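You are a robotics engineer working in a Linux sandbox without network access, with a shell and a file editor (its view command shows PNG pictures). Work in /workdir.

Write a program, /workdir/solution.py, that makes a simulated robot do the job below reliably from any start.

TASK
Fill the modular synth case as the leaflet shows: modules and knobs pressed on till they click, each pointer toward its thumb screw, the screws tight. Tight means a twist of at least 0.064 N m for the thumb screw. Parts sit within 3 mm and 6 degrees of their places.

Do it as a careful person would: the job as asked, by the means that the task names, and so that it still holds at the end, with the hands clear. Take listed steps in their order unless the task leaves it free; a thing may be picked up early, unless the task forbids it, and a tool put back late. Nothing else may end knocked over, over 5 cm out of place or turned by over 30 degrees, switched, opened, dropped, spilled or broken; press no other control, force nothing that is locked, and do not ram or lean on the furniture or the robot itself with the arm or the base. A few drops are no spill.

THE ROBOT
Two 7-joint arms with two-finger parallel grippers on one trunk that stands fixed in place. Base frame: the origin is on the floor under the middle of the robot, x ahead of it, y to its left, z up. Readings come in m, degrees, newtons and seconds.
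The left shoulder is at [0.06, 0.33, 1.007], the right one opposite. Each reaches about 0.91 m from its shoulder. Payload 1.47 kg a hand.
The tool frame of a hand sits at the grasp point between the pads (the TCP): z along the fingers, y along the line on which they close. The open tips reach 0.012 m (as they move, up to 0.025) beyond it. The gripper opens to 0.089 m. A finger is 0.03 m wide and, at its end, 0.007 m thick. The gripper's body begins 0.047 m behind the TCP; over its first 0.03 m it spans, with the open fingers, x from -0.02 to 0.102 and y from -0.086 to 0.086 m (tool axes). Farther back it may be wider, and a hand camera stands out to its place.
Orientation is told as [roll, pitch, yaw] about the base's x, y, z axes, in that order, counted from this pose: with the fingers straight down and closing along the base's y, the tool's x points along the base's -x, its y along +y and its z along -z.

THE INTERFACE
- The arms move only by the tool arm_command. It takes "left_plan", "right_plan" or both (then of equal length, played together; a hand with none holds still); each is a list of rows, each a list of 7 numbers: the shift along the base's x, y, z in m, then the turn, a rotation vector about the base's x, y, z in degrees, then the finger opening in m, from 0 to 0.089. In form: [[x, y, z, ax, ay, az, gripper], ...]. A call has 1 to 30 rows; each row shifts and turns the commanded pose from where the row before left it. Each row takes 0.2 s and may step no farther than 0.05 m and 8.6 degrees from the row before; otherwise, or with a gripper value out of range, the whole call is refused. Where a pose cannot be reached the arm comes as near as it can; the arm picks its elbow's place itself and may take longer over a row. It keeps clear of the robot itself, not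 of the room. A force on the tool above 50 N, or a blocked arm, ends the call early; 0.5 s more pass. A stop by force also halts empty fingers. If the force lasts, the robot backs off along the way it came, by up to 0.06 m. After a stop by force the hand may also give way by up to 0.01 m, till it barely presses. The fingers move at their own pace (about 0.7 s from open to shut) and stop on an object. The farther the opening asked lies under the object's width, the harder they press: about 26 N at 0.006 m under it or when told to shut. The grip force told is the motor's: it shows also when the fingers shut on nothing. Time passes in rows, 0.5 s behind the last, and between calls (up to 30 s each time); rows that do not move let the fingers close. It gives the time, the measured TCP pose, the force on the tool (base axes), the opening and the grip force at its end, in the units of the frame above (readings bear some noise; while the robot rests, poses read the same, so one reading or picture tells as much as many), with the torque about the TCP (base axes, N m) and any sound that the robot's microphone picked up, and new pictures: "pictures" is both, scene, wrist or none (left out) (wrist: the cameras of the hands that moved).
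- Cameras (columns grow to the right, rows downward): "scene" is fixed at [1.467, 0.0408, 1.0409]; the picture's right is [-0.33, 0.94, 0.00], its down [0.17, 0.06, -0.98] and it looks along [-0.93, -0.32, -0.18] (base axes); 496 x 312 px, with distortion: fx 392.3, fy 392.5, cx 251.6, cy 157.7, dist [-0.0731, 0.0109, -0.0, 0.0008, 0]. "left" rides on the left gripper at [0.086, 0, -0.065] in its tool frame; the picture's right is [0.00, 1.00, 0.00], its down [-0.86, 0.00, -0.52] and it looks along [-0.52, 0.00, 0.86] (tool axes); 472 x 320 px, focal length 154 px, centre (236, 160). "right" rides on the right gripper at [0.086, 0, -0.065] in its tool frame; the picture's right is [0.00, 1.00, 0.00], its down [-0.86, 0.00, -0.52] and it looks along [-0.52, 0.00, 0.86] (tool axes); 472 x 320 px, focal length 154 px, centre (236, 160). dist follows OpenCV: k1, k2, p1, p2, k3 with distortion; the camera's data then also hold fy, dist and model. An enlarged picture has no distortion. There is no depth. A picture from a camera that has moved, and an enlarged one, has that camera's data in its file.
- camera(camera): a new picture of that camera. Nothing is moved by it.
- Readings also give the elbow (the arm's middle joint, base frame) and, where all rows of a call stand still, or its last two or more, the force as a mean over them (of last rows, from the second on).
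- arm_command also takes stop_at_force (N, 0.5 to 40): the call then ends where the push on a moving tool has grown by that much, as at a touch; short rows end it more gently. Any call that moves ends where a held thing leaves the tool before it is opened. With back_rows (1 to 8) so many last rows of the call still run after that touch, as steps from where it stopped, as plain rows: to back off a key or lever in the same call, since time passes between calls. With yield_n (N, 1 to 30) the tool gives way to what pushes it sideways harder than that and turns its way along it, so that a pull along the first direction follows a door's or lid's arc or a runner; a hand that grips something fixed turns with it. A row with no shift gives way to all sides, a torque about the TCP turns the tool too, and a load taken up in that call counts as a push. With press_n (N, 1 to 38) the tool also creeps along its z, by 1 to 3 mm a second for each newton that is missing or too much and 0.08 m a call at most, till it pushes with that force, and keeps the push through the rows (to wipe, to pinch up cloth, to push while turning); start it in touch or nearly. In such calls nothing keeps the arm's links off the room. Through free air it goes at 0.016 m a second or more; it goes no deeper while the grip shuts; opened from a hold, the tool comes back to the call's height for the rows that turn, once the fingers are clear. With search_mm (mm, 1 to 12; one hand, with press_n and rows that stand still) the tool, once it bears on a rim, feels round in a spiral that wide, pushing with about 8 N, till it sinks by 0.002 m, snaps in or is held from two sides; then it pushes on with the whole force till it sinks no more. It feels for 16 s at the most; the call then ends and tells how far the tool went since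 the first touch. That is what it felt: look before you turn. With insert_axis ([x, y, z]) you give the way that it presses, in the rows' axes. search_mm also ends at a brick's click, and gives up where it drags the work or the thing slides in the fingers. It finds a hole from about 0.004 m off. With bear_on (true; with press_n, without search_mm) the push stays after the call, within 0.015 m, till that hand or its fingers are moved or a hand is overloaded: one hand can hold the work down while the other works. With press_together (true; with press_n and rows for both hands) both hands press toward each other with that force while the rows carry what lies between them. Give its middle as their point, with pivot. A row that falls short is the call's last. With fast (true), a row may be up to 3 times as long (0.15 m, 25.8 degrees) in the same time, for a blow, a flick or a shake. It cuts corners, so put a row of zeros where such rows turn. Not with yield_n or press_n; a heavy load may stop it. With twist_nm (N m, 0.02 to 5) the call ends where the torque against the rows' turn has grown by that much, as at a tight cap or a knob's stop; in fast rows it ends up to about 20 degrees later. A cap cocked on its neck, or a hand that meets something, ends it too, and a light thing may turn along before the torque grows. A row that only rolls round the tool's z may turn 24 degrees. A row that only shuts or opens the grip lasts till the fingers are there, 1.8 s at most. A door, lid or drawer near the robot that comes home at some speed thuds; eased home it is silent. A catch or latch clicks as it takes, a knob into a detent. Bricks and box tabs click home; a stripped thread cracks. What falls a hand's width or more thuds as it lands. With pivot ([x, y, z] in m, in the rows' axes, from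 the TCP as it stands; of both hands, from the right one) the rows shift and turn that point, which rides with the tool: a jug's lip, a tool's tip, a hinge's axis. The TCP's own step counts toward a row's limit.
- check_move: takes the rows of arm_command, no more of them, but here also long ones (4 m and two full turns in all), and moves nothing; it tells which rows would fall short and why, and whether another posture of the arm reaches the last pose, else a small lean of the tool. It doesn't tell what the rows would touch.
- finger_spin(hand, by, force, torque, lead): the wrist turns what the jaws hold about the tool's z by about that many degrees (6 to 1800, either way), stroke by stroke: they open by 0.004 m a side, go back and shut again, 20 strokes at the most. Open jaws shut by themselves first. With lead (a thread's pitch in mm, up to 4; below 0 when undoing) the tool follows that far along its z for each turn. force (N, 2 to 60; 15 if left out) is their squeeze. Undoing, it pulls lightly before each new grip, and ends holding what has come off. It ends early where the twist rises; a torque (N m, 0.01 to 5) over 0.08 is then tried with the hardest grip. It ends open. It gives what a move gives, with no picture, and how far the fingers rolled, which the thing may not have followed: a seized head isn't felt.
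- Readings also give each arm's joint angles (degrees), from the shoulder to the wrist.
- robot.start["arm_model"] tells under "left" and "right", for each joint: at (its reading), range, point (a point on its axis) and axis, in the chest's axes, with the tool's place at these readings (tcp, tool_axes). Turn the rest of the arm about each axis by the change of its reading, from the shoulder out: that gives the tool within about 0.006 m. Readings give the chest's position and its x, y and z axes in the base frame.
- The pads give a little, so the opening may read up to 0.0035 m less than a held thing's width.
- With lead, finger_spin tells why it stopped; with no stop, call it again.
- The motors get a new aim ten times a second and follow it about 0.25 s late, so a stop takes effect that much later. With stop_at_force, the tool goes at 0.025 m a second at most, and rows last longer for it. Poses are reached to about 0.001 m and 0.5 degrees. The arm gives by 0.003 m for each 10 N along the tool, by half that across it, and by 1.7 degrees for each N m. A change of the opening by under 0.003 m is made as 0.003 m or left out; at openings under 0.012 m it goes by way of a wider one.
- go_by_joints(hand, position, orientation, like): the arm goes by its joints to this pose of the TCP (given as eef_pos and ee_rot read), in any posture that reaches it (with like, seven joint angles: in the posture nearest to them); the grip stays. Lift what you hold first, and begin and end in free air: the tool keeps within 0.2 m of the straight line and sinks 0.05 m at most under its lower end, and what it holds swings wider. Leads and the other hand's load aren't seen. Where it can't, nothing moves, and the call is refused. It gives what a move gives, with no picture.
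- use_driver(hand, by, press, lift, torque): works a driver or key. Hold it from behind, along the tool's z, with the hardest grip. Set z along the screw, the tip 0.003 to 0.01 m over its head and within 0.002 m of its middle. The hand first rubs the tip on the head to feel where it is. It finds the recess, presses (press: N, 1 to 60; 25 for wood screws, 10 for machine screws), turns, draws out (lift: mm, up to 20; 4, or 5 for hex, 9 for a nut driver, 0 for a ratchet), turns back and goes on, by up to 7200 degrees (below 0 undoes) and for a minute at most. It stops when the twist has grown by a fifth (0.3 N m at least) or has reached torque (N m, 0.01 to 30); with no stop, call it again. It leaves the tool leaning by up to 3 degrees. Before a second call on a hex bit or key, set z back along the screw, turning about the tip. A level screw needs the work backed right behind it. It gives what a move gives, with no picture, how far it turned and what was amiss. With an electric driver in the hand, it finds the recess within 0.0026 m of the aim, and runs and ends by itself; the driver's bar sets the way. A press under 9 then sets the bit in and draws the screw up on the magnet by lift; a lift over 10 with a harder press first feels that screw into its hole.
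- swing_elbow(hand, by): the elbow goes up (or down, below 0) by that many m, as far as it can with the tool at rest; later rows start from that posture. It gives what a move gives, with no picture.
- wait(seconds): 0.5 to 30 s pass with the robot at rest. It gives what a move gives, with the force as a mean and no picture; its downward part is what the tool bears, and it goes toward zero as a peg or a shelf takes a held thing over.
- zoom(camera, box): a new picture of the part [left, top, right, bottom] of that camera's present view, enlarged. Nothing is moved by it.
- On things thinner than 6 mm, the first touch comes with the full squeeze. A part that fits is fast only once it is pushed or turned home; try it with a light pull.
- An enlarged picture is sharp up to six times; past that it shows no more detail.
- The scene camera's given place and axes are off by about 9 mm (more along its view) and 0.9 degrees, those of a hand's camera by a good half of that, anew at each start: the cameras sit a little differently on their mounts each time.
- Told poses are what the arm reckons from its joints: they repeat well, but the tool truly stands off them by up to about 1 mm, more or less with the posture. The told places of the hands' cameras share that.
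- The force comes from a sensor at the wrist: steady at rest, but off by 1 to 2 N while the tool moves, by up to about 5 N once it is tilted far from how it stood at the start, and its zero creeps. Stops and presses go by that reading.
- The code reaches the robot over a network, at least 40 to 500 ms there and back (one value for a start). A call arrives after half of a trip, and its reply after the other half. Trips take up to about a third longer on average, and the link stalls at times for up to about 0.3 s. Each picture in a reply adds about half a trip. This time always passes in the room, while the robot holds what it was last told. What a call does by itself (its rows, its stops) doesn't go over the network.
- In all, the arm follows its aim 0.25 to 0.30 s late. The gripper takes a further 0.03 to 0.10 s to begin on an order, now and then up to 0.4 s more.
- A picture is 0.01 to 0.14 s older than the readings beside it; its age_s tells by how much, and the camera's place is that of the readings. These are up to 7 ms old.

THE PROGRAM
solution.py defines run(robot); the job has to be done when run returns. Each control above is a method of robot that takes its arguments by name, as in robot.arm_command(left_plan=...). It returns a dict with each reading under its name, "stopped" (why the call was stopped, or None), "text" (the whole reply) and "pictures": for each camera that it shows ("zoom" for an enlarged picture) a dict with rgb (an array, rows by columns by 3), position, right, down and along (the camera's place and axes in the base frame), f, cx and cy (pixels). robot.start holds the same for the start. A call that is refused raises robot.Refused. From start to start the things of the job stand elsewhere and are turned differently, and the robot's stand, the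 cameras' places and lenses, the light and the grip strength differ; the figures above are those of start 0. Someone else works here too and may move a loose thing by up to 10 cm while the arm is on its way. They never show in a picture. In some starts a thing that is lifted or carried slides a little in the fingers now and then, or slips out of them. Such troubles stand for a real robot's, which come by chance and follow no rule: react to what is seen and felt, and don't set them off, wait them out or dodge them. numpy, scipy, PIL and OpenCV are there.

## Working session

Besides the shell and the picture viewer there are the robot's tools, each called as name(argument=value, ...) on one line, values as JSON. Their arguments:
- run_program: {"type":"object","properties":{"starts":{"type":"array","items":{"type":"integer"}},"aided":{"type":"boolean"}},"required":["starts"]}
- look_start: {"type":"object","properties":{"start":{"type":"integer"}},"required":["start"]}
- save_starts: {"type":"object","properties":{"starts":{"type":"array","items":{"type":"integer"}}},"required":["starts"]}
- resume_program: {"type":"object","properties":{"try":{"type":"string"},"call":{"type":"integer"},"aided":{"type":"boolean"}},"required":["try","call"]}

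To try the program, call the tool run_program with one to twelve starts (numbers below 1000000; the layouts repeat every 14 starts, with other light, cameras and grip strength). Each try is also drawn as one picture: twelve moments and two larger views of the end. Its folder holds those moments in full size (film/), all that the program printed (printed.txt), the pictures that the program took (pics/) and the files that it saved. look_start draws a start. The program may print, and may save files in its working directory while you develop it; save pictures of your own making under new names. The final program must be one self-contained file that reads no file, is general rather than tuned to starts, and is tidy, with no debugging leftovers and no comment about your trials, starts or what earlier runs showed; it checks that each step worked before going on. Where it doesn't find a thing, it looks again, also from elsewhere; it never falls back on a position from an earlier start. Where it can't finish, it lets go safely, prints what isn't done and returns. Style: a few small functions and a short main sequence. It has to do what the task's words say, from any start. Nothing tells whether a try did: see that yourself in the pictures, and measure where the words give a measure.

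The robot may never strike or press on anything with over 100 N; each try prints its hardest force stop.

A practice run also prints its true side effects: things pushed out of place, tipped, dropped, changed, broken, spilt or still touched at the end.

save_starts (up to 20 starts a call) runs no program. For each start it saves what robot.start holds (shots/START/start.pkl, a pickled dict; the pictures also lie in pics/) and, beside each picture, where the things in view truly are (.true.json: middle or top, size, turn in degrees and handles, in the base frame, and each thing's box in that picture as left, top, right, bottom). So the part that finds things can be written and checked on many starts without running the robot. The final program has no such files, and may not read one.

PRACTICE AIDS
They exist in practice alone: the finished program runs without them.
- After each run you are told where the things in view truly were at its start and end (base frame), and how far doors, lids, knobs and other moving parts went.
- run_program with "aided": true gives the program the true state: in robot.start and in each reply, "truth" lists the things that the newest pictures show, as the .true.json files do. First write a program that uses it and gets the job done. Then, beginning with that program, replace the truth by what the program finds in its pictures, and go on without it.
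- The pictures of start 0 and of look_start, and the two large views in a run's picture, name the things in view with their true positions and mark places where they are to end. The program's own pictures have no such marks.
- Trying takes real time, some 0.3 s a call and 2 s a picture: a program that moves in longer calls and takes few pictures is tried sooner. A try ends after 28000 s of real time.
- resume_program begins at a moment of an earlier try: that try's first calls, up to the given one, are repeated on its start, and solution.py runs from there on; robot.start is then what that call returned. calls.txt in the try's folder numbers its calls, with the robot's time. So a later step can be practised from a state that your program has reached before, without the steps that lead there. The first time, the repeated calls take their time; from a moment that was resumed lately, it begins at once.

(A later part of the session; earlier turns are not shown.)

```bash
cd /workdir && wc -l src/*.py && cat src/00_head.py src/10_shapes.py
```

```text
   65 src/00_head.py
  170 src/10_shapes.py
  106 src/20_vision.py
  113 src/25_chart.py
   61 src/30_arm.py
  166 src/35_hand.py
  153 src/40_plan.py
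  234 src/45_look.py
  249 src/50_skills.py
   84 src/60_main.py
 1401 total
"""Fills the modular synth case with the right arm. Lengths are in mm, angles in degrees."""
from contextlib import suppress
from functools import cache
from itertools import islice, product

import cv2
import numpy as np
from numpy.linalg import inv, norm
from scipy.ndimage import gaussian_filter1d, maximum_filter1d
from scipy.spatial import ConvexHull
from scipy.spatial.transform import Rotation


class Trouble(Exception):
    """A step did not work."""


# ---------------------------------------------------------------- poses

X, Y, Z = np.eye(3)
DOWN = np.diag([1., -1, -1, 1])


def pose(point=(0, 0, 0), axes=np.eye(3)):
    T = np.eye(4)
    T[:3, :3], T[:3, 3] = axes, point
    return T


def shift(x=0, y=0, z=0):
    return pose((x, y, z))


def twist(v):
    return pose(v[:3], Rotation.from_rotvec(v[3:], degrees=True).as_matrix())


def turn(axis, angle):
    return twist(np.r_[0, 0, 0, axis * angle])


def put(T, points):
    return np.asarray(points) @ T[:3, :3].T + T[:3, 3]


def gap(A, B):
    """The shift and the turn that lead from pose A to pose B, in the base's axes."""
    spin = Rotation.from_matrix(B[..., :3, :3] @ np.swapaxes(A[..., :3, :3], -1, -2))
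    return np.concatenate([B[..., :3, 3] - A[..., :3, 3], spin.as_rotvec(degrees=True)], -1)


def near(A, B, distance, angle):
    d = gap(A, B)
    return norm(d[:3]) < distance and norm(d[3:]) < angle


def heading(v):
    return np.degrees(np.arctan2(v[1], v[0]))


def lean(azimuth, tilt, roll=0):
    """Tool axes with the fingers tilted from straight down toward the azimuth."""
    return turn(Z, azimuth) @ turn(Y, -tilt) @ turn(Z, roll) @ DOWN


# ---------------------------------------------------------------- shapes

def block(x, y, z, bevel=0):
    """Corners of a box; a single number is a half size about zero."""
    spans = np.array([(-s, s) if np.isscalar(s) else s for s in (x, y, z)], float)
    corners = np.array(list(product(*spans)))
    inward = np.sign(spans.mean(1) - corners) * bevel
    return np.vstack([corners + inward * (1 - axis) for axis in np.eye(3)])


def circle(x, y, z, radius, n=24):
    a = np.arange(n) * 2 * np.pi / n
    return np.c_[x + radius * np.cos(a), y + radius * np.sin(a), np.full(n, z)]


def lathe(*profile, y=0):
    return np.vstack([circle(0, y, z, radius, 24 if radius > 4 else 12) for radius, z in profile])


def line(a, b, step=3, faces=(Z, -Z)):
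    """Edge samples: place, direction and the normals of the two faces that meet there."""
    a, b = np.array(a, float), np.array(b, float)
    n = max(1, round(norm(b - a) / step))
    places = a + (np.arange(n)[:, None] + .5) / n * (b - a)
    return np.stack([places, *(np.tile(v, (n, 1)) for v in ((b - a) / norm(b - a), *faces))], 1)


def loop(points, step=3):
    return np.vstack([line(a, b, step) for a, b in zip(points, np.roll(points, 1, 0))])


class Shape:
    """Convex solids (colour, corners), with the edges of the sharp ones and with the marks that are printed on them."""

    def __init__(self, sharp, blunt=(), marks=(), step=3, most=99):
        self.colours, hulls = zip(*((colour, ConvexHull(corners)) for colour, corners in (*sharp, *blunt)))
        self.planes = [np.unique(h.equations.round(6), axis=0) for h in hulls]
        self.frames = np.array([pose((h.max_bound + h.min_bound) / 2) for h in hulls])
        self.halves = np.array([(h.max_bound - h.min_bound) / 2 for h in hulls])
        self.corners = np.vstack([h.points[h.vertices] for h in hulls])
        self.middle = (self.corners.max(0) + self.corners.min(0)) / 2
        self.radius = norm(self.corners - self.middle, axis=1).max()
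        edges = [np.zeros((0, 4, 3)), *marks]
        for hull in hulls[:len(sharp)]:
            normals = hull.equations[:, :3]
            for (i, k), j in np.ndenumerate(hull.neighbors):
                if i < j and normals[i] @ normals[j] < .9999:
                    a, b = hull.points[np.delete(hull.simplices[i], k)]
                    edges.append(line(a, b, max(step, norm(b - a) / most), normals[[i, j]]))
        self.edges = np.vstack(edges)

    def crossings(self, starts, ends):
        """Where the lines from the starts (0) to the ends (1) enter and leave each solid."""
        spans = []
        for planes in self.planes:
            outside = starts @ planes[:, :3].T + planes[:, 3] + .15
            rate = (ends - starts) @ planes[:, :3].T + 1e-9
            spans.append([np.where(rate < 0, -outside / rate, -np.inf).max(1), np.where(rate > 0, -outside / rate, np.inf).min(1)])
        return np.swapaxes(spans, 0, 1)


def case_shape():
    marks = [loop(circle(x, SCREW_Y, 38, 1.65, 12)) for x in BAYS.values()]
    for s in (1, -1):
        marks += [line((-72, s * y, 38), (72, s * y, 38), 4) for y in (48.6, 66.7)]
        marks += [loop(circle(s * x, -51.3, 40.2, 4.65, 12)) for x in (85, 98.2)]
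        marks += [line((s * 76.4, y - 7, 40), (s * 76.4, y + 7, 40)) for y in (57, -57)]
    cheeks = [('brown', block(x, 69, (0, 44), 1)) for x in ((-119, -107), (107, 119))]
    walls = [('grey', block(107, y, (0, 37.2))) for y in ((-66.7, -48.5), (48.5, 66.7))]
    walls += [('black', block(x, 64.2, (0, 40))) for x in ((-107, -76.4), (76.4, 107))]
    walls += [(None, block((x - 2, x + 2), 48.5, (0, 34))) for x in DIVIDERS] + [(None, block(107, 60, (0, 8)))]
    return Shape(cheeks, walls, marks, 4)


def module_shape(colour, half, shaft):
    sharp = [('grey', block(half - 2.6, 45.5, (.15, 30))), (colour, block(half, 64.25, (30, 31.7))),
             ('black', block(13, (-26, -14), (31, 51.7), .9))]
    marks = [loop(circle(0, SCREW_Y, 31.7, 2.5, 12))]
    marks += [loop(circle(s * half * .44, -51.3, 31.8, 4.65, 12)) for s in (1, -1)]
    return Shape(sharp, [('grey', lathe((3, 32), (3, 46), y=SHAFT_Y))] * shaft, marks, 2, 16)


def knob_shape(colour):
    marks = [line((x, .8, 17.1), (x, 9.2, 17.1), .8) for x in (-.95, .95)] + [loop(circle(0, 0, 17, 9.2)), loop(circle(0, 0, 0, 3.2))]
    return Shape([(colour, lathe((9.8, 0), (9.8, 16), (9.2, 17)))], [('grey', block(1, (0, 9.2), (16, 17.2)))], marks, 2)


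def finger_shape(x, y, z, radius):
    """A flat piece of a finger, its end at z with rounded corners."""
    rim = np.vstack([circle(s * (x - radius), z - radius, 0, radius, 16) for s in (1, -1)])[:, :2]
    return np.array([(u, v, w) for (u, w), v in product([*rim, (x, z - 38), (-x, z - 38)], y)])


def finger_tip(opening):
    """How far the finger tips reach beyond the TCP."""
    return np.sqrt(55 ** 2 - (opening / 2 - 9) ** 2) - 29.7


@cache
def hand_shape(opening):
    y, z = opening / 2, finger_tip(opening)
    sharp, blunt = [], [block(26, 52, (-80, -46)), block(38, 52, (-150, -80)), block((-60, -30), 18, (-119, -80))]
    for side in ((1, 1, 1), (1, -1, 1)):
        sharp += [side * finger_shape(half, (y + a, y + b), z - back, r) for half, a, b, back, r in FINGER]
        blunt += [side * block(15, (y + 2, y + 20), (z - 66, z - 38)), side * block(8, (y + 15, y + 43), (z - 88, z - 46))]
    return Shape([('black', s) for s in sharp], [('black', s) for s in blunt], (), 1)


FINGER = [(14.6, 0, 1.5, 1, 3), (16, 1.5, 6.9, 0, 4), (8.5, 6.9, 12.9, 7.5, 7)]
WIDEST, GAPE, SPIN_REACH = 88, 9, 712
POSTURE_LIMITS = (-90, -40, -25, 30, -125, -35, -180), (90, 180, 25, 180, 125, 180, 180)
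MIDDLE_POSTURE = np.array([25, 10, 0, 100, 0, 70])
SCREW_Y, SHAFT_Y, DIVIDERS = 56, 18, (-15.24, 25.4)
BAYS = {'oscillator': -45.72, 'noise': 5.08, 'filter': 50.8}
KNOBS = {'blue knob': 'oscillator', 'red knob': 'filter'}
SCREWS = ('screw 1', 'screw 2', 'screw 3')
LOOSE = ('case', *BAYS, 'block', *KNOBS, *SCREWS)
SEATS = {**{name: ('case', shift(x, 0, 8)) for name, x in BAYS.items()},
         **{name: (module, shift(0, SCREW_Y, 31.7)) for name, module in zip(SCREWS, BAYS)},
         **{name: (module, shift(0, SHAFT_Y, 34.5)) for name, module in KNOBS.items()}}
SCREW = [('grey', lathe((7.3, 0), (7.9, .7), (7.9, 12.3), (7.3, 13))), ('steel', lathe((.9, -8), (1.9, -6.6), (1.9, 0)))]
SHAPES = {
    'leaflet': Shape([('grey', block(210, (0, 320), (-3, 0)))], [(None, block(208, (2, 318), (-150, -2)))], (), 8),
    'case': case_shape(),
    'oscillator': module_shape('blue', 30.3, True),
    'noise': module_shape('green', 20.15, False),
    'filter': module_shape('red', 25.2, True),
    'block': Shape([('brown', block(54, 18, (0, 16)))], (), [loop(circle(x, 0, 16, 2.6, 12)) for x in (-36, 0, 36)]),
    **{name: knob_shape(name.split()[0]) for name in KNOBS},
    **dict.fromkeys(SCREWS, Shape(SCREW, (), [loop(circle(0, 0, z, 7.25), .5) for z in (-.1, 13)], 1)),
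    'fence': Shape([], [(None, block((-2000, 0), (0, 320), (-150, 0)))]),
    'wall': Shape([], [(None, block(2000, (193, 700), 2000))]),
    'table': Shape([], [(None, block(2000, 2000, (-500, -3)))]),
}
WRIST = Shape([], [(None, block(*spans)) for spans in (((70, 110), 22, (-100, -60)), ((30, 95), 10, (-150, -90)),
                                                       (44, 44, (-230, -150)), (50, 50, (-295, -230)))])


def separation(frames, halves, things):
    """The least gap between the things (shape, pose) and each set of boxes (frames, half sizes); below zero they overlap."""
    if len(frames) > 200:
        return np.concatenate([separation(part, halves, things) for part in np.array_split(frames, 2)])
    others = inv(np.vstack([T @ shape.frames for shape, T in things]))
    sizes = np.vstack([shape.halves for shape, _ in things])
    middles = np.tensordot(frames[..., 3], others[:, :3], (-1, -1))
    gaps = norm(np.maximum(abs(middles) - sizes, 0), axis=-1) - norm(halves, axis=1)[:, None]
    i, j, k = np.nonzero(gaps < 20)
    R = others[k, :3, :3] @ frames[i, j, :3, :3]
    own = R.transpose(0, 2, 1)
    axes = np.concatenate([0 * own + np.eye(3), own, np.cross(np.eye(3)[:, None], own[:, None]).reshape(-1, 9, 3)], 1)
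    spans = abs(axes @ middles[i, j, k, :, None]) - abs(axes) @ sizes[k, :, None] - abs(axes @ R) @ halves[j, :, None]
    lengths = norm(axes, axis=2)
    gaps[i, j, k] = np.where(lengths > .05, spans[..., 0] / (lengths + 1e-9), -99).max(1)
    return gaps.min((1, 2))


def resting(shape, T):
    """The pose of a shape that is turned so and touches a level top under its middle."""
    return shift(*-put(T, shape.middle)[:2], -put(T, shape.corners)[:, 2].min()) @ T


def rests(name, teetering=False):
    """The ways in which a thing can rest on a level top, the usual one first; also those from which it tips into one of them."""
    if name == 'leaflet':
        return [turn(X, 56)]
    tilts = {**dict.fromkeys(SCREWS, [90, 180] + teetering * [115]), **dict.fromkeys(KNOBS, [0, 90, 180] + teetering * [25, 115]),
             **dict.fromkeys(BAYS, [0, 85, -85])}
    return [resting(SHAPES[name], turn(Y, a)) for a in tilts.get(name, [0])]
```

```bash
cd /workdir && cat src/20_vision.py src/25_chart.py
```

```text
# ---------------------------------------------------------------- fitting shapes to pictures

class View:
    """A picture of the hand's camera, with the camera's pose and the hand that may hide things in it."""

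    def __init__(self, picture, camera, hand):
        self.rgb = picture['rgb'].astype(np.float32)
        self.f, self.centre = picture['f'], np.array([picture['cx'], picture['cy']]) - .5
        self.camera, self.hand = camera, hand

    def pixels(self, points):
        p = put(inv(self.camera), points)
        return p[..., :2] / np.maximum(p[..., 2:], 1) * self.f + self.centre

    def shows(self, pixels):
        return ((pixels > 2) & (pixels < np.array(self.rgb.shape[1::-1]) - 3)).all(-1)

    def unhidden(self):
        """One at the pixels that the hand does not cover, else zero."""
        rows, columns = self.rgb.shape[:2]
        u, v = np.meshgrid(np.arange(4, columns, 8), np.arange(4, rows, 8))
        rays = put(self.camera, np.stack([u - self.centre[0], v - self.centre[1], 0 * u + self.f], -1).reshape(-1, 3))
        free = ~hidden(rays, self.camera[:3, 3], [self.hand]).reshape(u.shape)
        return cv2.resize(cv2.erode(free.astype(np.float32), np.ones((3, 3))), (columns, rows))

    def sample(self, pixels):
        return cv2.remap(self.rgb, pixels.astype(np.float32), None, cv2.INTER_LINEAR, borderMode=cv2.BORDER_REPLICATE)


def hidden(points, eye, things, beyond=0):
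    """Whether the things cut the lines of sight to the points, or their sequels by that many lengths."""
    cut = np.zeros(len(points), bool)
    for shape, T in things:
        enter, leave = shape.crossings(put(inv(T), points), put(inv(T), eye))
        cut |= (np.maximum(enter, -beyond) < np.minimum(leave, 1)).any(0)
    return cut


def outline(shape, T, eye, others=(), beyond=0):
    """The outline and the marks of a shape, as far as they can be seen from the eye."""
    rays = put(inv(T), eye) - shape.edges[:, 0]
    one, other = np.einsum('nfi,ni->fn', shape.edges[:, 2:], rays / norm(rays, axis=1)[:, None])
    edges = shape.edges[(one * other < 0) & ((one != -other) | (abs(one) > .3))]
    return edges[~hidden(put(T, edges[:, 0]), eye, [(shape, T), *others], beyond)]


def find_edges(view, T, edges, reach, dark):
    """Looks across each edge for the picture's own: gives its normal, its place along that, and its strength."""
    at, ahead, out = (view.pixels(put(T, edges[:, 0] + .1 * v)) for v in (0, edges[:, 1], edges[:, 2] + edges[:, 3]))
    along = (ahead - at) / (norm(ahead - at, axis=1)[:, None] + 1e-9)
    across = along[:, ::-1] * (-1, 1)
    across[((out - at) * across).sum(1) < 0] *= -1
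    step = max(.5, reach / 12)
    offsets = np.arange(-16, 17) * step
    spots = at[:, None] + offsets[:, None] * across[:, None]
    profile = np.mean([view.sample(spots + k * max(1, step) * along[:, None]) for k in range(-2, 3)], 0)
    slope = gaussian_filter1d(profile, max(1, .8 / step), axis=1, order=1)
    strength = np.maximum(slope.mean(2), 0) if dark else norm(slope, axis=2)
    peaks = (strength >= np.roll(strength, 1, 1)) & (strength >= np.roll(strength, -1, 1)) & (abs(offsets) <= reach)
    best = np.argmax(peaks * np.sqrt(strength) * np.exp(-(offsets / reach) ** 2), 1).clip(1, 31)
    a, b, c = (strength[np.arange(len(at)), best + k] for k in (-1, 0, 1))
    offset = offsets[best] + step * np.clip(.5 * (a - c) / np.minimum(a - 2 * b + c, -1e-6), -.5, .5)
    return across, (at * across).sum(1) + offset, peaks.any(1) * np.clip(b / 4, 0, 1)


def align(scene, spread, reaches):
    """Finds the unknowns that put the edges of shapes on those in the pictures, and the share of edges that agree.

    scene(x) lists (view, shape, pose, things that may hide it); spread tells how far each unknown may be from zero."""
    x, prior, share = np.zeros(len(spread)), np.diag(np.array(spread, float) ** -2), 0
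    for reach in reaches:
        found = []
        for (view, shape, T, others), *nudged in zip(scene(x), *(scene(x + d) for d in np.eye(len(x)) * .01)):
            eye, fingers = view.camera[:3, 3], shape is view.hand[0]
            edges = outline(shape, T, eye, others, 3 * fingers)
            edges = edges[view.shows(view.pixels(put(T, edges[:, 0])))]
            if len(edges) > 4:
                width = max(2, reach * view.f / norm(put(T, edges[:, 0].mean(0)) - eye))
                across, target, weight = find_edges(view, T, edges, width, fingers)
                places = np.array([(view.pixels(put(P, edges[:, 0])) * across).sum(1) for P in (T, *(n[2] for n in nudged))])
                found.append(((places[1:] - places[0]).T / .01, places[0] - target, weight, np.full(len(edges), width)))
        if not found:
            return x, 0
        J, miss, weight, width = (np.concatenate(v) for v in zip(*found))
        step = np.zeros(len(x))
        for softness in (.6, .6, .3, .3, .3):
            w = weight / (1 + ((miss + J @ step) / (softness * width)) ** 2) ** 2 / (width / 2) ** 2
            step = np.linalg.solve(J.T @ (J * w[:, None]) + prior, -J.T @ (w * miss) - prior @ x)
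        x += step
        share = np.mean(np.minimum(2 * weight, 1) * (abs(miss + J @ step) < width / 2))
    return x, share


def fit(parts, T, views, others, spread, reaches, axes=np.eye(4)):
    """Refines the pose of a thing made of parts (shape, pose on it); spread is told along and about the axes given."""
    frame = pose(put(T, parts[0][0].middle), axes[:3, :3])
    local = inv(frame) @ T

    def scene(x):
        things = [(shape, frame @ twist(x) @ local @ seat) for shape, seat in parts]
        return [(view, *thing, [view.hand, *things, *others]) for view in views for thing in things]

    x, share = align(scene, spread, reaches)
    return frame @ twist(x) @ local, share


# ---------------------------------------------------------------- searching the table

COLOURS = ('blue', 'red', 'green', 'brown', 'steel', 'grey', 'black')


def colour_shares(shade):
    """How much each pixel looks like each of the colours; shade is the logarithm of its ratio to white."""
    r, g, b = cv2.GaussianBlur(shade, (0, 0), 1).transpose(2, 0, 1)
    dark = -2.5 * (np.maximum(g, np.maximum(r, b)) + .85)
    plain = 1.5 - 6 * np.hypot(r - g, b - g)
    shares = (3 * (b - r - .42), 3 * (r - g - .35), 4 * (g - np.maximum(r, b)), 3 * np.minimum(g - b - .05, r - g + .1),
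              plain, np.minimum(plain, 1 - dark), np.maximum(dark, np.minimum(plain, dark + 1)))
    return np.clip(np.stack(shares, -1), 0, 1)


def level_grid(middle, size, cell):
    """Points that cover a level rectangle."""
    x, y = np.meshgrid(*(np.arange(-half, half, cell) for half in size), indexing='ij')
    return np.stack([x, y, 0 * x], -1) + middle


def rough_height(views, grid):
    """The height under the grid at which the fine patterns of all views lie on each other best."""
    def agreement(depth):
        patterns = []
        for view in views:
            pixels = view.pixels(grid - depth * Z)
            shade = np.log(view.sample(pixels).mean(2) + 10)
            fine = cv2.GaussianBlur(shade, (0, 0), .7) - cv2.GaussianBlur(shade, (0, 0), 1)
            patterns.append(np.tanh(300 * fine) * view.shows(pixels))
        return np.mean(np.sum(patterns, 0) ** 2 - np.sum(np.square(patterns), 0))

    return grid[0, 0, 2] - max(np.arange(120, 450, 8), key=agreement)


def top_view(shape, T, cell):
    """What a resting thing shows from above: some samples of its edges, and some spots of each of its colours."""
    random = np.random.default_rng(0)
    edges = shape.edges @ T[:3, :3].T + np.outer((1, 0, 0, 0), T[:3, 3])
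    edges = edges[((edges[:, 2, 2] > .02) != (edges[:, 3, 2] > .02)) & (abs(edges[:, 1, 2]) < .9) & (edges[:, 0, 2] < 64)]
    edges = random.permutation(edges[~hidden(edges[:, 0], 1e5 * Z, [(shape, T)])])[:80]
    corners = put(T, shape.corners)
    floor = random.uniform(corners.min(0), corners.max(0), (900, 3)) * (1, 1, 0)
    enter, leave = shape.crossings(put(inv(T), floor), put(inv(T), floor + Z))
    tops = np.where(enter < leave, leave, -1)
    points, colours = floor + tops.max(0)[:, None] * Z, np.array(shape.colours)[tops.argmax(0)]
    spots = {colour: points[(colours == colour) & (abs(points[:, 2] - 32) < 32)] for colour in COLOURS}
    least = 900 * 6 * cell ** 2 / np.ptp(corners[:, :2], axis=0).prod()
    return edges, {colour: points[:24] for colour, points in spots.items() if len(points) > least}


class Chart:
    """What some views show of edges and colours, laid out on level planes over a grid on the table."""

    def __init__(self, views, grid, white):
        self.grid, self.cell = grid, norm(grid[0, 1] - grid[0, 0])
        self.planes = np.zeros((17, len(COLOURS) + 2, *grid.shape[:2]), np.float32)
        seen = np.zeros_like(self.planes[:, :1])
        for view in views:
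            shade = np.log((view.rgb + 8) / (white + 8))
            pictures = cv2.GaussianBlur(shade, (0, 0), .8), colour_shares(shade), view.unhidden()
            for layer in range(17):
                pixels = view.pixels(grid + 4 * layer * Z).astype(np.float32)
                shade, colours, shown = (cv2.remap(picture, pixels, None, cv2.INTER_LINEAR) for picture in pictures)
                dx, dy = (cv2.Sobel(shade, -1, k, 1 - k) for k in (0, 1))
                edge = np.stack([dx * dx - dy * dy, 2 * dx * dy, dx * dx + dy * dy]).sum(-1)
                shown = cv2.erode(shown, np.ones((3, 3)))
                self.planes[layer] += shown * np.vstack([colours.transpose(2, 0, 1), edge[:2] / (edge[2] + .3)])
                seen[layer] += shown
        self.planes /= seen + .1

    def match(self, shape, rest):
        """For each cell, the best agreement of a thing that rests there, and its yaw."""
        edges, spots = top_view(shape, rest, self.cell)
        size, pad = self.grid.shape[:2], int((shape.radius + 50) / self.cell)
        planes = np.pad(self.planes, ((0, 0), (0, 0), (pad, pad), (pad, pad)))

        def mean(points, channel, weights=1):
            total = np.zeros(size, np.float32)
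            cells = np.rint(points / (self.cell, self.cell, 4) + (pad, pad, 0)).astype(int)
            for (i, j, layer), weight in zip(cells, np.broadcast_to(weights, len(cells)) / len(cells)):
                cv2.scaleAdd(planes[layer, channel, i:i + size[0], j:j + size[1]], weight, total, total)
            return total

        best, yaws = np.zeros(size), np.zeros(size)
        for yaw in np.linspace(0, 360, 2 * int(min(shape.radius, 140) / 2 + 8), endpoint=False):
            spin, double = turn(Z, yaw), np.radians(2 * (heading(edges[:, 1].T) + yaw))
            score = -mean(put(spin, edges[:, 0]), -2, np.cos(double)) - mean(put(spin, edges[:, 0]), -1, np.sin(double))
            for colour, points in spots.items():
                share = mean(put(spin, points), COLOURS.index(colour))
                if shape.radius < 30 and colour == shape.colours[0]:
                    share -= mean(put(spin, circle(*put(rest, shape.middle), shape.radius + 3, 16)), COLOURS.index(colour))
                score *= np.maximum(share + .05, 0) ** (1 / len(spots))
            yaws[score > best] = yaw
            best = np.maximum(best, score)
        return best, yaws

    def candidates(self, shape, ways, free, apart):
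        """The scores and poses at which a thing matches in the free cells, some way apart, the best first."""
        scores, yaws = np.swapaxes([self.match(shape, rest) for rest in ways], 0, 1)
        scores *= free
        while scores.max() > .05:
            k, *cell = np.unravel_index(scores.argmax(), scores.shape)
            place = self.grid[(*cell,)]
            yield scores.max(), shift(*place) @ turn(Z, yaws[(k, *cell)]) @ ways[k]
            scores[:, norm(self.grid - place, axis=2) < apart] = 0


def white_of(views):
    sample = np.vstack([view.rgb[::4, ::4].reshape(-1, 3) for view in views])
    return np.median(sample[sample.min(1) >= np.percentile(sample.min(1), 98)], 0)
```

```bash
cd /workdir && cat src/30_arm.py src/35_hand.py src/40_plan.py
```

```text
# ---------------------------------------------------------------- the arm

class Linkage:
    """Forward and inverse kinematics of the right arm, for many postures at once."""

    def __init__(self, start):
        model = start['arm_model']['right']
        chest = pose(np.multiply(start['chest position'], 1000), np.transpose(start['chest axes']))
        self.at = np.array(model['at'])
        self.points = put(chest, np.multiply(model['point'], 1000))
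        self.axes = np.array(model['axis']) @ chest[:3, :3].T
        self.axes /= norm(self.axes, axis=1)[:, None]
        self.tool = chest @ pose(np.multiply(model['tcp'], 1000), np.transpose(model['tool_axes']))
        self.low, self.high = np.clip((np.array(model['range']) + (8, -8)).T, *POSTURE_LIMITS)
        self.shoulder = self.points[0]

    def forward(self, q):
        """The tool's poses, and the joints' places and axes."""
        T, points, axes = np.tile(np.eye(4), (len(q), 1, 1)), [], []
        for point, axis, angle in zip(self.points, self.axes, (q - self.at).T):
            points.append(T[:, :3, :3] @ point + T[:, :3, 3])
            axes.append(T[:, :3, :3] @ axis)
            T[:, :3, :3] = T[:, :3, :3] @ Rotation.from_rotvec(angle[:, None] * axis, degrees=True).as_matrix()
            T[:, :3, 3] = points[-1] - T[:, :3, :3] @ point
        return T @ self.tool, np.stack(points, 1), np.stack(axes, 1)

    def solve(self, goals, q=None):
        """Postures for the tool poses, near q or else with the elbow up, and whether they reach them."""
        rounds = 30 if q is None else 12
        q = self.guess(goals) if q is None else np.array(np.broadcast_to(q, (len(goals), 7)))
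        for left in range(rounds, -1, -1):
            T, points, axes = self.forward(q)
            error = gap(T, goals) * (1, 1, 1, 4, 4, 4)
            if not left:
                return q, norm(error, axis=1) < .5
            J = np.concatenate([np.cross(axes, T[:, None, :3, 3] - points) * np.pi / 180, 4 * axes], 2)
            push = (J @ error[..., None])[..., 0]
            J[((q <= self.low) & (push < 0)) | ((q >= self.high) & (push > 0))] = 0
            relax = -q * (0, 0, .15, 0, .03, 0, 0) * (left > 12)
            rest = error[..., None] - J.transpose(0, 2, 1) @ relax[..., None]
            step = relax + (J @ np.linalg.solve(J.transpose(0, 2, 1) @ J + .03 * np.eye(6), rest))[..., 0]
            q = np.clip(q + step / np.maximum(1, abs(step).max(1, keepdims=True) / 15), self.low, self.high)

    def guess(self, goals):
        """Rough postures, from the place of the wrist."""
        wrist = goals[:, :3, 3] - 247 * goals[:, :3, 2] - self.shoulder
        azimuth, distance = heading(wrist.T), norm(wrist, axis=1)
        bend = 2 * np.degrees(np.arccos(np.clip((distance + 76 * goals[:, 2, 2]) / 649, .3, .98)))
        q = np.zeros((len(goals), 7))
        q[:, 0], q[:, 3] = azimuth, bend + 23
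        q[:, 1] = 80 - np.degrees(np.arcsin(wrist[:, 2] / distance)) - .55 * bend
        q[:, 5] = 180 - q[:, 1] - q[:, 3]
        T, _, axes = self.forward(q)
        forearm, hinge = axes[:, 4], axes[:, 5]
        side, ahead = ((goals[:, :3, 2] * v).sum(1) for v in (hinge, np.cross(hinge, forearm)))
        sign = np.where((ahead < -abs(side) - .05) & (ahead > -.6), -1, 1)
        q[:, 4] = np.degrees(np.arctan2(sign * side, sign * ahead + .2))
        q[:, 5] = sign * np.degrees(np.arccos(np.clip((goals[:, :3, 2] * forearm).sum(1), -1, 1)))
        T, _, axes = self.forward(q)
        q[:, 6] = (gap(T, goals)[:, 3:] * axes[:, 6]).sum(1)
        return np.clip(q, self.low, self.high)


class Arm:
    """The right arm: its readings, its plain moves, its camera and what it knows of the things around it."""

    def __init__(self, robot):
        self.robot, self.linkage, self.sounds = robot, Linkage(robot.start), ''
        self.read(robot.start)
        self.lens = lens = robot.start['pictures']['right']
        axes = Rotation.from_matrix(np.transpose([lens['right'], lens['down'], lens['along']])).as_matrix()
        self.mount = inv(self.tool) @ pose(np.multiply(lens['position'], 1000), axes)
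        self.asked, self.failures = WIDEST, 0
        self.places, self.bases, self.fast = {}, {}, set()
        self.held = self.grasp = self.origin = self.white = self.grid = self.bench = None

    def read(self, reply):
        axes = Rotation.from_euler('xyz', reply['right_ee_rot'], degrees=True).as_matrix() * (-1, 1, -1)
        self.tool = pose(np.multiply(reply['right_eef_pos'], 1000), axes)
        self.opening = reply['right_gripper_width'] * 1000
        self.joints = np.array(reply['right_joint angles'])
        self.sounds += str(reply.get('heard') or '')
        return reply

    def do(self, control, **arguments):
        try:
            return self.read(getattr(self.robot, control)(**arguments))
        except self.robot.Refused as refusal:
            raise Trouble(f'{control} was refused: {refusal}')

    def follow(self, *path, pace=45, rest=0, **options):
        """Goes straight from pose to pose, and gives the last reply."""
        rows = []
        for A, B in zip((self.tool, *path), path):
            d = gap(A, B)
            n = int(max(norm(d[:3]) / pace, norm(d[3:]) / min(8, pace))) + 1
            rows += [[*d[:3] / n / 1000, *d[3:] / n, self.asked / 1000]] * n
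        rows += [[0] * 6 + [self.asked / 1000]] * rest
        for i in range(0, len(rows), 30):
            reply = self.do('arm_command', right_plan=np.array(rows[i:i + 30]).tolist(), **options)
            if reply['stopped']:
                break
        return reply

    def grip(self, opening):
        self.asked = opening
        self.follow(rest=1)

    def view(self, point, radius):
        """A picture that is enlarged to a ball round the point."""
        p = put(inv(self.tool @ self.mount), point)
        size, f = np.array(self.lens['rgb'].shape[1::-1]), self.lens['f']
        half = size / 2 * np.clip(2 * f * radius * norm(p) / p[2] ** 2 / size[1], 1 / 6, 1)
        middle = np.clip(p[:2] / p[2] * f + (self.lens['cx'], self.lens['cy']), half, size - half)
        picture = self.robot.zoom(camera='right', box=[*(middle - half).tolist(), *(middle + half).tolist()])
        return View(picture['pictures']['zoom'], self.tool @ self.mount, (hand_shape(round(self.opening, 1)), self.tool))

    def things(self, *but):
        return [(SHAPES[name], T) for name, T in self.places.items() if name not in (self.held, *but)]

    def riders(self, name):
        """The things that sit on a thing, and those that sit on them."""
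        return [rider for child, base in self.bases.items() if base == name for rider in (child, *self.riders(child))]

    def note(self, name, T):
        """Records the new place of a thing and of its riders."""
        for rider in self.riders(name):
            self.places[rider] = T @ inv(self.places[name]) @ self.places[rider]
        self.places[name] = T

    def outline(self, opening, load):
        """The frames and half sizes of the boxes round the hand and its load, and their corners, in the tool's axes."""
        parts = [(hand_shape(round(opening)), np.eye(4)), (WRIST, np.eye(4)), *([load] if load else [])]
        return [np.vstack(v) for v in zip(*((T @ shape.frames, shape.halves, put(T, shape.corners)) for shape, T in parts))]

    def load(self):
        return self.held and (SHAPES[self.held], inv(self.grasp))

    def cruise(self):
        """A height above the table that is clear of everything on it."""
        tops = [put(self.places[name], SHAPES[name].corners)[:, 2].max() for name in LOOSE if name in self.places and name != self.held]
        return max([0, *tops - self.places['table'][2, 3] - 60]) + 85

    def raised(self, tools, height=None):
        """The tool poses, lifted till the hand and its load are at a height above the table, or pass over everything."""
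        tools = np.array(tools)
        lowest = (tools[:, 2, :3] @ self.outline(self.asked, self.load())[2].T).min(1)
        tools[:, 2, 3] = np.maximum(tools[:, 2, 3], self.places['table'][2, 3] + (height or self.cruise()) - lowest)
        return tools

    def room(self, tools, q, opening, things, load=None):
        """The least gap between the things and the arm, at each tool pose with its posture."""
        frames, halves, _ = self.outline(opening, load)
        reached, joints, axes = self.linkage.forward(q)
        links = np.tile(np.eye(4), (len(q), 4, 1, 1))
        elbow, wrist = joints[:, 3] - 75 * axes[:, 3], joints[:, 5] + tools[:, :3, 3] - reached[:, :3, 3]
        links[..., :3, 3] = np.stack([elbow, (elbow + wrist) / 2, wrist, wrist - 50 * axes[:, 5] - 20 * axes[:, 4]], 1)
        frames = np.concatenate([tools[:, None] @ frames, links], 1)
        return separation(frames, np.vstack([halves, np.full((4, 3), 52)]), things)

    def rate(self, tools, opening, things):
        """The room at each tool pose, far below zero where it or the way down to it is out of reach, and the postures."""
        room = np.full(len(tools), -99.)
        if not len(tools):
            return room, np.zeros((0, 7))
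        high = self.raised(tools)
        high[:, 2, 3] = np.maximum(high[:, 2, 3], tools[:, 2, 3] + 90)
        q, good = self.linkage.solve(tools)
        if good.any():
            above, reached = self.linkage.solve(high[good], q[good])
            gaps = np.minimum(self.room(tools[good], q[good], opening, things), self.room(high[good], above, opening, things))
            room[good] = np.where(reached, gaps, -99)
        return room, q

    def move(self, *path, **options):
        stopped = self.follow(*path, **options)['stopped']
        if stopped:
            raise Trouble(f'a move was {stopped}')

    def settle(self, goal):
        for _ in range(3):
            self.move(goal, pace=8, rest=2, stop_at_force=10)
            if near(self.tool, goal, .7, .5):
                return
        if not near(self.tool, goal, 2.5, 1.5):
            raise Trouble('the hand did not get to its place')

    def skimming(self, path, q):
        """The path at the least heights that leave room, so that a load cannot fall far."""
        levels = np.array([self.raised(shift(z=-999) @ path, height) for height in np.linspace(self.cruise(), 25, 7)])
        roomy = [self.room(level, q, self.opening, self.things(), self.load()) > 15 for level in levels[1:]]
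        return levels[-maximum_filter1d(-np.cumprod(roomy, 0).sum(0), 3), range(len(path))]

    def route(self, goal):
        """Tool poses and postures along the short way of the joints to the goal, or round by the middle, high enough to be free."""
        (end,), _ = self.linkage.solve(self.raised([goal]))
        for detour in np.outer((0, .4, .8, 1.2), np.r_[MIDDLE_POSTURE - (self.joints + end)[:6] / 2, 0]):
            steps = max(max(abs(end - self.joints) + 3 * abs(detour)) / 7, norm(gap(self.tool, goal)[:2]) / (18 if self.held else 40))
            t = np.linspace(0, 1, int(steps) + 3)[:, None]
            q = self.joints + t * (end - self.joints) + 4 * t * (1 - t) * detour
            path = self.raised([self.tool, *self.linkage.forward(q[1:-1])[0], goal])
            room = self.room(path, q, self.opening, self.things(), self.load())
            if room.min() > min(12, room[0] - 2, room[-1] - 2):
                return self.skimming(path, q) if self.held else path, q
        raise Trouble('there is no free way')

    def untwist(self, tool, posture):
        """Sets the posture right where the arm has strayed from it far, or toward the wall, on its way to the tool pose."""
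        (posture,), _ = self.linkage.solve(tool[None], posture)
        room, planned = self.room(np.array([tool, tool]), np.array([self.joints, posture]), self.opening, self.things(*LOOSE))
        if abs(self.joints - posture).max() > 20 or room < min(planned - 6, 45):
            angles = Rotation.from_matrix(tool[:3, :3] * (-1, 1, -1)).as_euler('xyz', degrees=True)
            with suppress(Trouble):
                self.do('go_by_joints', hand='right', position=(tool[:3, 3] / 1000).tolist(), orientation=angles.tolist(), like=posture.tolist())

    def travel(self, goal):
        """Rises and goes, leg by leg, till the tool is at or over the goal."""
        path, q = self.route(goal)
        if not near(self.tool, path[0], 3, 1):
            self.move(path[0], pace=20 if self.held else 45)
        for leg in np.array_split(range(1, len(path)), 1 + abs(np.diff(q, axis=0)).max(1).sum() // 22):
            self.move(*path[leg], rest=2)
            self.untwist(path[leg[-1]], q[leg[-1]])
        if not near(self.tool, path[-1], 5, 3):
            raise Trouble('the hand did not get to its place')


# ---------------------------------------------------------------- choosing grasps

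def faces(name):
    """Where the pads may take a thing: how firmly, a frame with y across them, half sizes along its x and z, and the width."""
    handle, ends = shift(0, -20, 42), turn(X, 90) @ turn(Y, -90)
    if name in BAYS:
        return [(1, handle, 13, 10, 12), (1, handle @ turn(Z, 90), 6, 10, 26), (1, shift(0, 12, 16) @ turn(X, 90), 17, 20, 32)]
    if name in KNOBS:
        return [(1, shift(z=8.5), 1, 8.5, 20), (.6, shift(z=8.5) @ ends, 5, 5, 17)]
    return [(1, shift(z=6.5), 1, 5.5, 16), (.3, shift(z=2.5) @ ends, 2, 2, 21)]


def face_grasps(name, face, half_x, half_z, width):
    """For each slant of the fingers, the grasps that cover most of a face and keep off the thing and what it rests on."""
    spots = np.array(list(product(np.linspace(-half_x, half_x, 9), [0], np.linspace(-half_z, half_z, 12), [1])))
    hand, tip, floors = hand_shape(width + GAPE), finger_tip(width), np.array([np.eye(4), *rests(name, True)])[:, 2]
    offsets = np.array([shift(x, 0, z - tip) for x, z in product(range(-20, 21), range(-4, 19))])
    ends = np.c_[hand.corners, np.ones(len(hand.corners))][hand.corners[:, 2] > 10]
    for slant in range(-140, 141, 5) if name in BAYS else range(-180, 1 if half_x == 1 else 180, 10):
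        tools = face @ turn(Y, slant) @ DOWN @ offsets
        x, _, z, _ = (inv(tools) @ face @ spots.T).transpose(1, 0, 2)
        cover = ((abs(x) < 13.5) & (z < tip - 2)).mean(1)
        cover *= separation(tools[:, None] @ hand.frames[:6], hand.halves[:6], [(SHAPES[name], np.eye(4))]) > 2.5
        worth = cover - .002 * np.hypot(x.mean(1), z.mean(1) - tip + 9)
        heights = (floors @ tools @ ends.T).min(2).T
        clear = np.vstack([heights > 2.4, heights > (0 if name in SCREWS else 2.4)])
        sides = [True, x.mean(1) > 10, x.mean(1) < -10][:3 if name not in BAYS and slant % 90 == 0 else 1]
        for k in {np.argmax(worth * a * b * side) for a in clear for b in clear for side in sides}:
            if cover[k] > .3:
                yield tools[k], cover[k] / (1 + (x[k].mean() / 14) ** 2)


@cache
def grasps(name):
    """The tool's poses in the frame of a thing, with the width and the firmness of each; a round face is taken from all sides."""
    found = [(turn(Z, spin) @ tool @ turn(Z, flip), width, firmness * cover)
             for firmness, face, half_x, half_z, width in faces(name) for tool, cover in face_grasps(name, face, half_x, half_z, width)
             for spin in range(0, 360 if half_x == 1 else 1, 15 if name in KNOBS else 30) for flip in (0, 180)]
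    return [np.array(column) for column in zip(*found)]


def strain(arm, name, places, things, usable=True):
    """How awkward each grasp is with the thing at each of the places; infinite where it cannot be used."""
    tools, widths, firmness = grasps(name)
    tools = np.array(places)[:, None] @ tools
    tilt = np.degrees(np.arccos(-tools[..., 2, 2].clip(-1, 1)))
    cost = np.full(tilt.shape, np.inf)
    for width in set(widths):
        tried = usable & (widths == width) & (tilt < 86) & (abs(tools[..., 2, 1]) < (.7 if name in BAYS else .2))
        distinct, index = np.unique(tools[tried].round(4), axis=0, return_inverse=True)
        room, q = (v[index] for v in arm.rate(distinct, width + GAPE, things))
        cramp = (abs(q[:, [2, 4, 6]] / (100, 100, 150)) ** 2).sum(1) + (40 / q[:, 3]) ** 4 + np.exp(-abs(q[:, 5]) / 12)
        cost[tried] = np.where(room > 1.2, 3 / room.clip(1, 12) + cramp, np.inf)
    return cost + (tilt / 45) ** 2 + 1 / firmness + arm.failures * np.random.default_rng(arm.failures).random(cost.shape)


def free_spot(arm, name, shunned=()):
    """The roomiest place that is handy to the arm and lies among the things, so on the table."""
    grid = level_grid(arm.grid.mean((0, 1)), (330, 440), 15).reshape(-1, 3)
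    grid = grid[(grid[:, :2] @ arm.bench[:, :2].T + arm.bench[:, 2]).max(1) < -.6 * SHAPES[name].radius]
    frames = np.array([[shift(*point + 8 * Z)] for point in grid])
    room = separation(frames, np.ones((1, 3)), [*arm.things(name, 'table'), *shunned])
    distance = norm((grid - arm.linkage.shoulder)[:, :2], axis=1)
    return shift(*grid[np.argmax(np.minimum(room - SHAPES[name].radius, 60) - .3 * abs(distance - 540))])


def stages(arm, name, shunned=()):
    """Where a thing may be put down to take it anew, in its usual way first: (what it rests on, its pose on that)."""
    spot = inv(arm.places['table']) @ free_spot(arm, name, shunned)
    return [('table', spot @ turn(Z, yaw) @ rest) for rest in rests(name, True) for yaw in range(0, 360, 30)]


def plan(arm, name, goals, usable=True):
    """The grasp and the seat for the next carry toward a goal, which takes a usable grasp, and whether that seat is a goal."""
    def costs(seats, usable=True):
        return strain(arm, name, [arm.places[base] @ T for base, T in seats], arm.things(name), usable)

    taking = strain(arm, name, [arm.places[name]], arm.things(name))[0]
    seats, onward, staging = goals, costs(goals, usable & np.isfinite(taking)), None
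    for _ in range(4 * np.isfinite(taking).any()):
        seat, grasp = np.unravel_index(np.argmin(taking + onward), onward.shape)
        if np.isfinite(taking[grasp] + onward[seat, grasp]):
            return grasp, seats[seat], seats is goals
        if staging is None:
            seats, onward = stages(arm, name), costs(goals, usable)
            staging = costs(seats)
            if np.isinf(onward).all():
                raise Trouble(f'the place for the {name} is out of reach')
        onward = staging + (staging + onward.min(0)).min(1, keepdims=True)


def fingertip_pose(arm, name):
    """The pose of the shut hand with its lowest edge on the top of a thing, and the posture for it."""
    body = put(arm.places[name] @ SHAPES[name].frames[0], block(*SHAPES[name].halves[0]))
    spot = np.r_[body.mean(0)[:2] + 10 * (name in BAYS) * arm.places[name][:2, 1], body[:, 2].max()]
    slants = product(range(20, 65, 5), [0]) if name in BAYS else product(range(0, 45, 5), (0, 45, -45, 90))
    tools = np.array([lean(heading(spot - arm.linkage.shoulder), tilt, roll) for tilt, roll in slants])
    for tool in tools:
        tips = put(tool, hand_shape(0).corners)
        tool[:3, 3] = spot - tips[tips[:, 2] < tips[:, 2].min() + .5].mean(0)
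    room, q = arm.rate(tools, 0, arm.things(name))
    if room.max() < 2:
        raise Trouble(f'the {name} is out of reach')
    best = np.argmax((room > 2) * np.minimum(q[:, 3], 45))
    return tools[best], q[best]


def plan_tow(arm, name):
    """Where the finger tips take a thing, and the shift that draws it, or rolls it, to a roomier and handier place."""
    shape, T, others = SHAPES[name], arm.places[name], arm.things(name, 'table')
    tool, q = fingertip_pose(arm, name)
    ways = np.array([shift(*way) for length in range(10, 70 if name in BAYS else 30, 5) for way in circle(0, 0, 0, length)])
    room = arm.room(ways @ shift(z=-3) @ tool, np.tile(q, (len(ways), 1)), 0, others)
    room = np.minimum(room + 3, separation(ways[:, None] @ T @ shape.frames, shape.halves, others))
    squeeze = np.minimum.accumulate(room.reshape(-1, 24).clip(None, 4)).ravel()
    ways = ways[:, :3, 3]
    ends = ways + put(T, shape.middle)
    crowd = hidden((ends[:, None] + circle(0, 0, 0, 24)).reshape(-1, 3), 1e5 * Z, others).reshape(-1, 24).mean(1)
    skid = (name not in BAYS) * abs(ways @ T[:3, 2]) / norm(ways, axis=1)
    distance = norm((ends - arm.linkage.shoulder)[:, :2], axis=1)
    return tool, ways[np.argmax(10 * squeeze - 100 * crowd - 60 * skid ** 2 - .2 * abs(distance - 540) + .1 * norm(ways, axis=1))]


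def axial_grasps(name, most):
    """Which grasps slant from the axis of a round thing by no more than that, and have it as near the pads' middle as may be."""
    things = inv(grasps(name)[0])
    slant = np.degrees(np.arccos(-things[:, 2, 2].clip(-1, 1)))
    return (slant < most) & (abs((things @ (0, 0, 8, 1))[:, 0]) < 1.5 + slant / 2)


def holes_handy(arm, cases, reach):
    """Whether the upright hand can turn all screws with the case at each of the poses."""
    holes = cases[:, None] @ np.array([shift(x, SCREW_Y, 40) for x in BAYS.values()])
    clear = separation(holes, np.ones((3, 3)), [(SHAPES['leaflet'], arm.places['leaflet'])]) > 45
    return clear & (norm(holes[..., :2, 3] - arm.linkage.shoulder[:2], axis=2).max(1) < reach)


def plan_slide(arm):
    """The poses along the easiest slide of the case that makes its holes handy, and the small things in its way."""
    lengths, rates = np.arange(0, 300, 8), np.array([0, .15, -.15, .3, -.3, .5, -.5])
    ways = np.array([[[shift(*put(turn(Z, a), d * X)) @ arm.places['case'] @ turn(Z, rate * d) for d in lengths]
                      for rate in rates] for a in range(0, 360, 10)])
    cases, size = ways.reshape(-1, 4, 4), ways.shape[:3]
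    cost = np.where(holes_handy(arm, cases, SPIN_REACH - 14).reshape(size), lengths * (1 + 3 * abs(rates[:, None])), np.inf)
    swept = {}
    for name in set(arm.places) - set(arm.bases) - {'case', 'table', 'wall', 'fence'}:
        gaps = separation(cases[:, None] @ shift(z=22), np.array([[119, 69, 22]]), [(SHAPES[name], arm.places[name])]).reshape(size)
        swept[name] = np.logical_or.accumulate(gaps < np.minimum(12, gaps[..., :1] - .5), 2)
        cost[swept[name]] += 150 if SHAPES[name].radius < 30 else np.inf
    a, rate, end = best = np.unravel_index(cost.argmin(), size)
    if np.isinf(cost[best]):
        raise Trouble('there is no room to draw the case nearer')
    return ways[a, rate, :end + 1], [name for name in swept if swept[name][best]]
```

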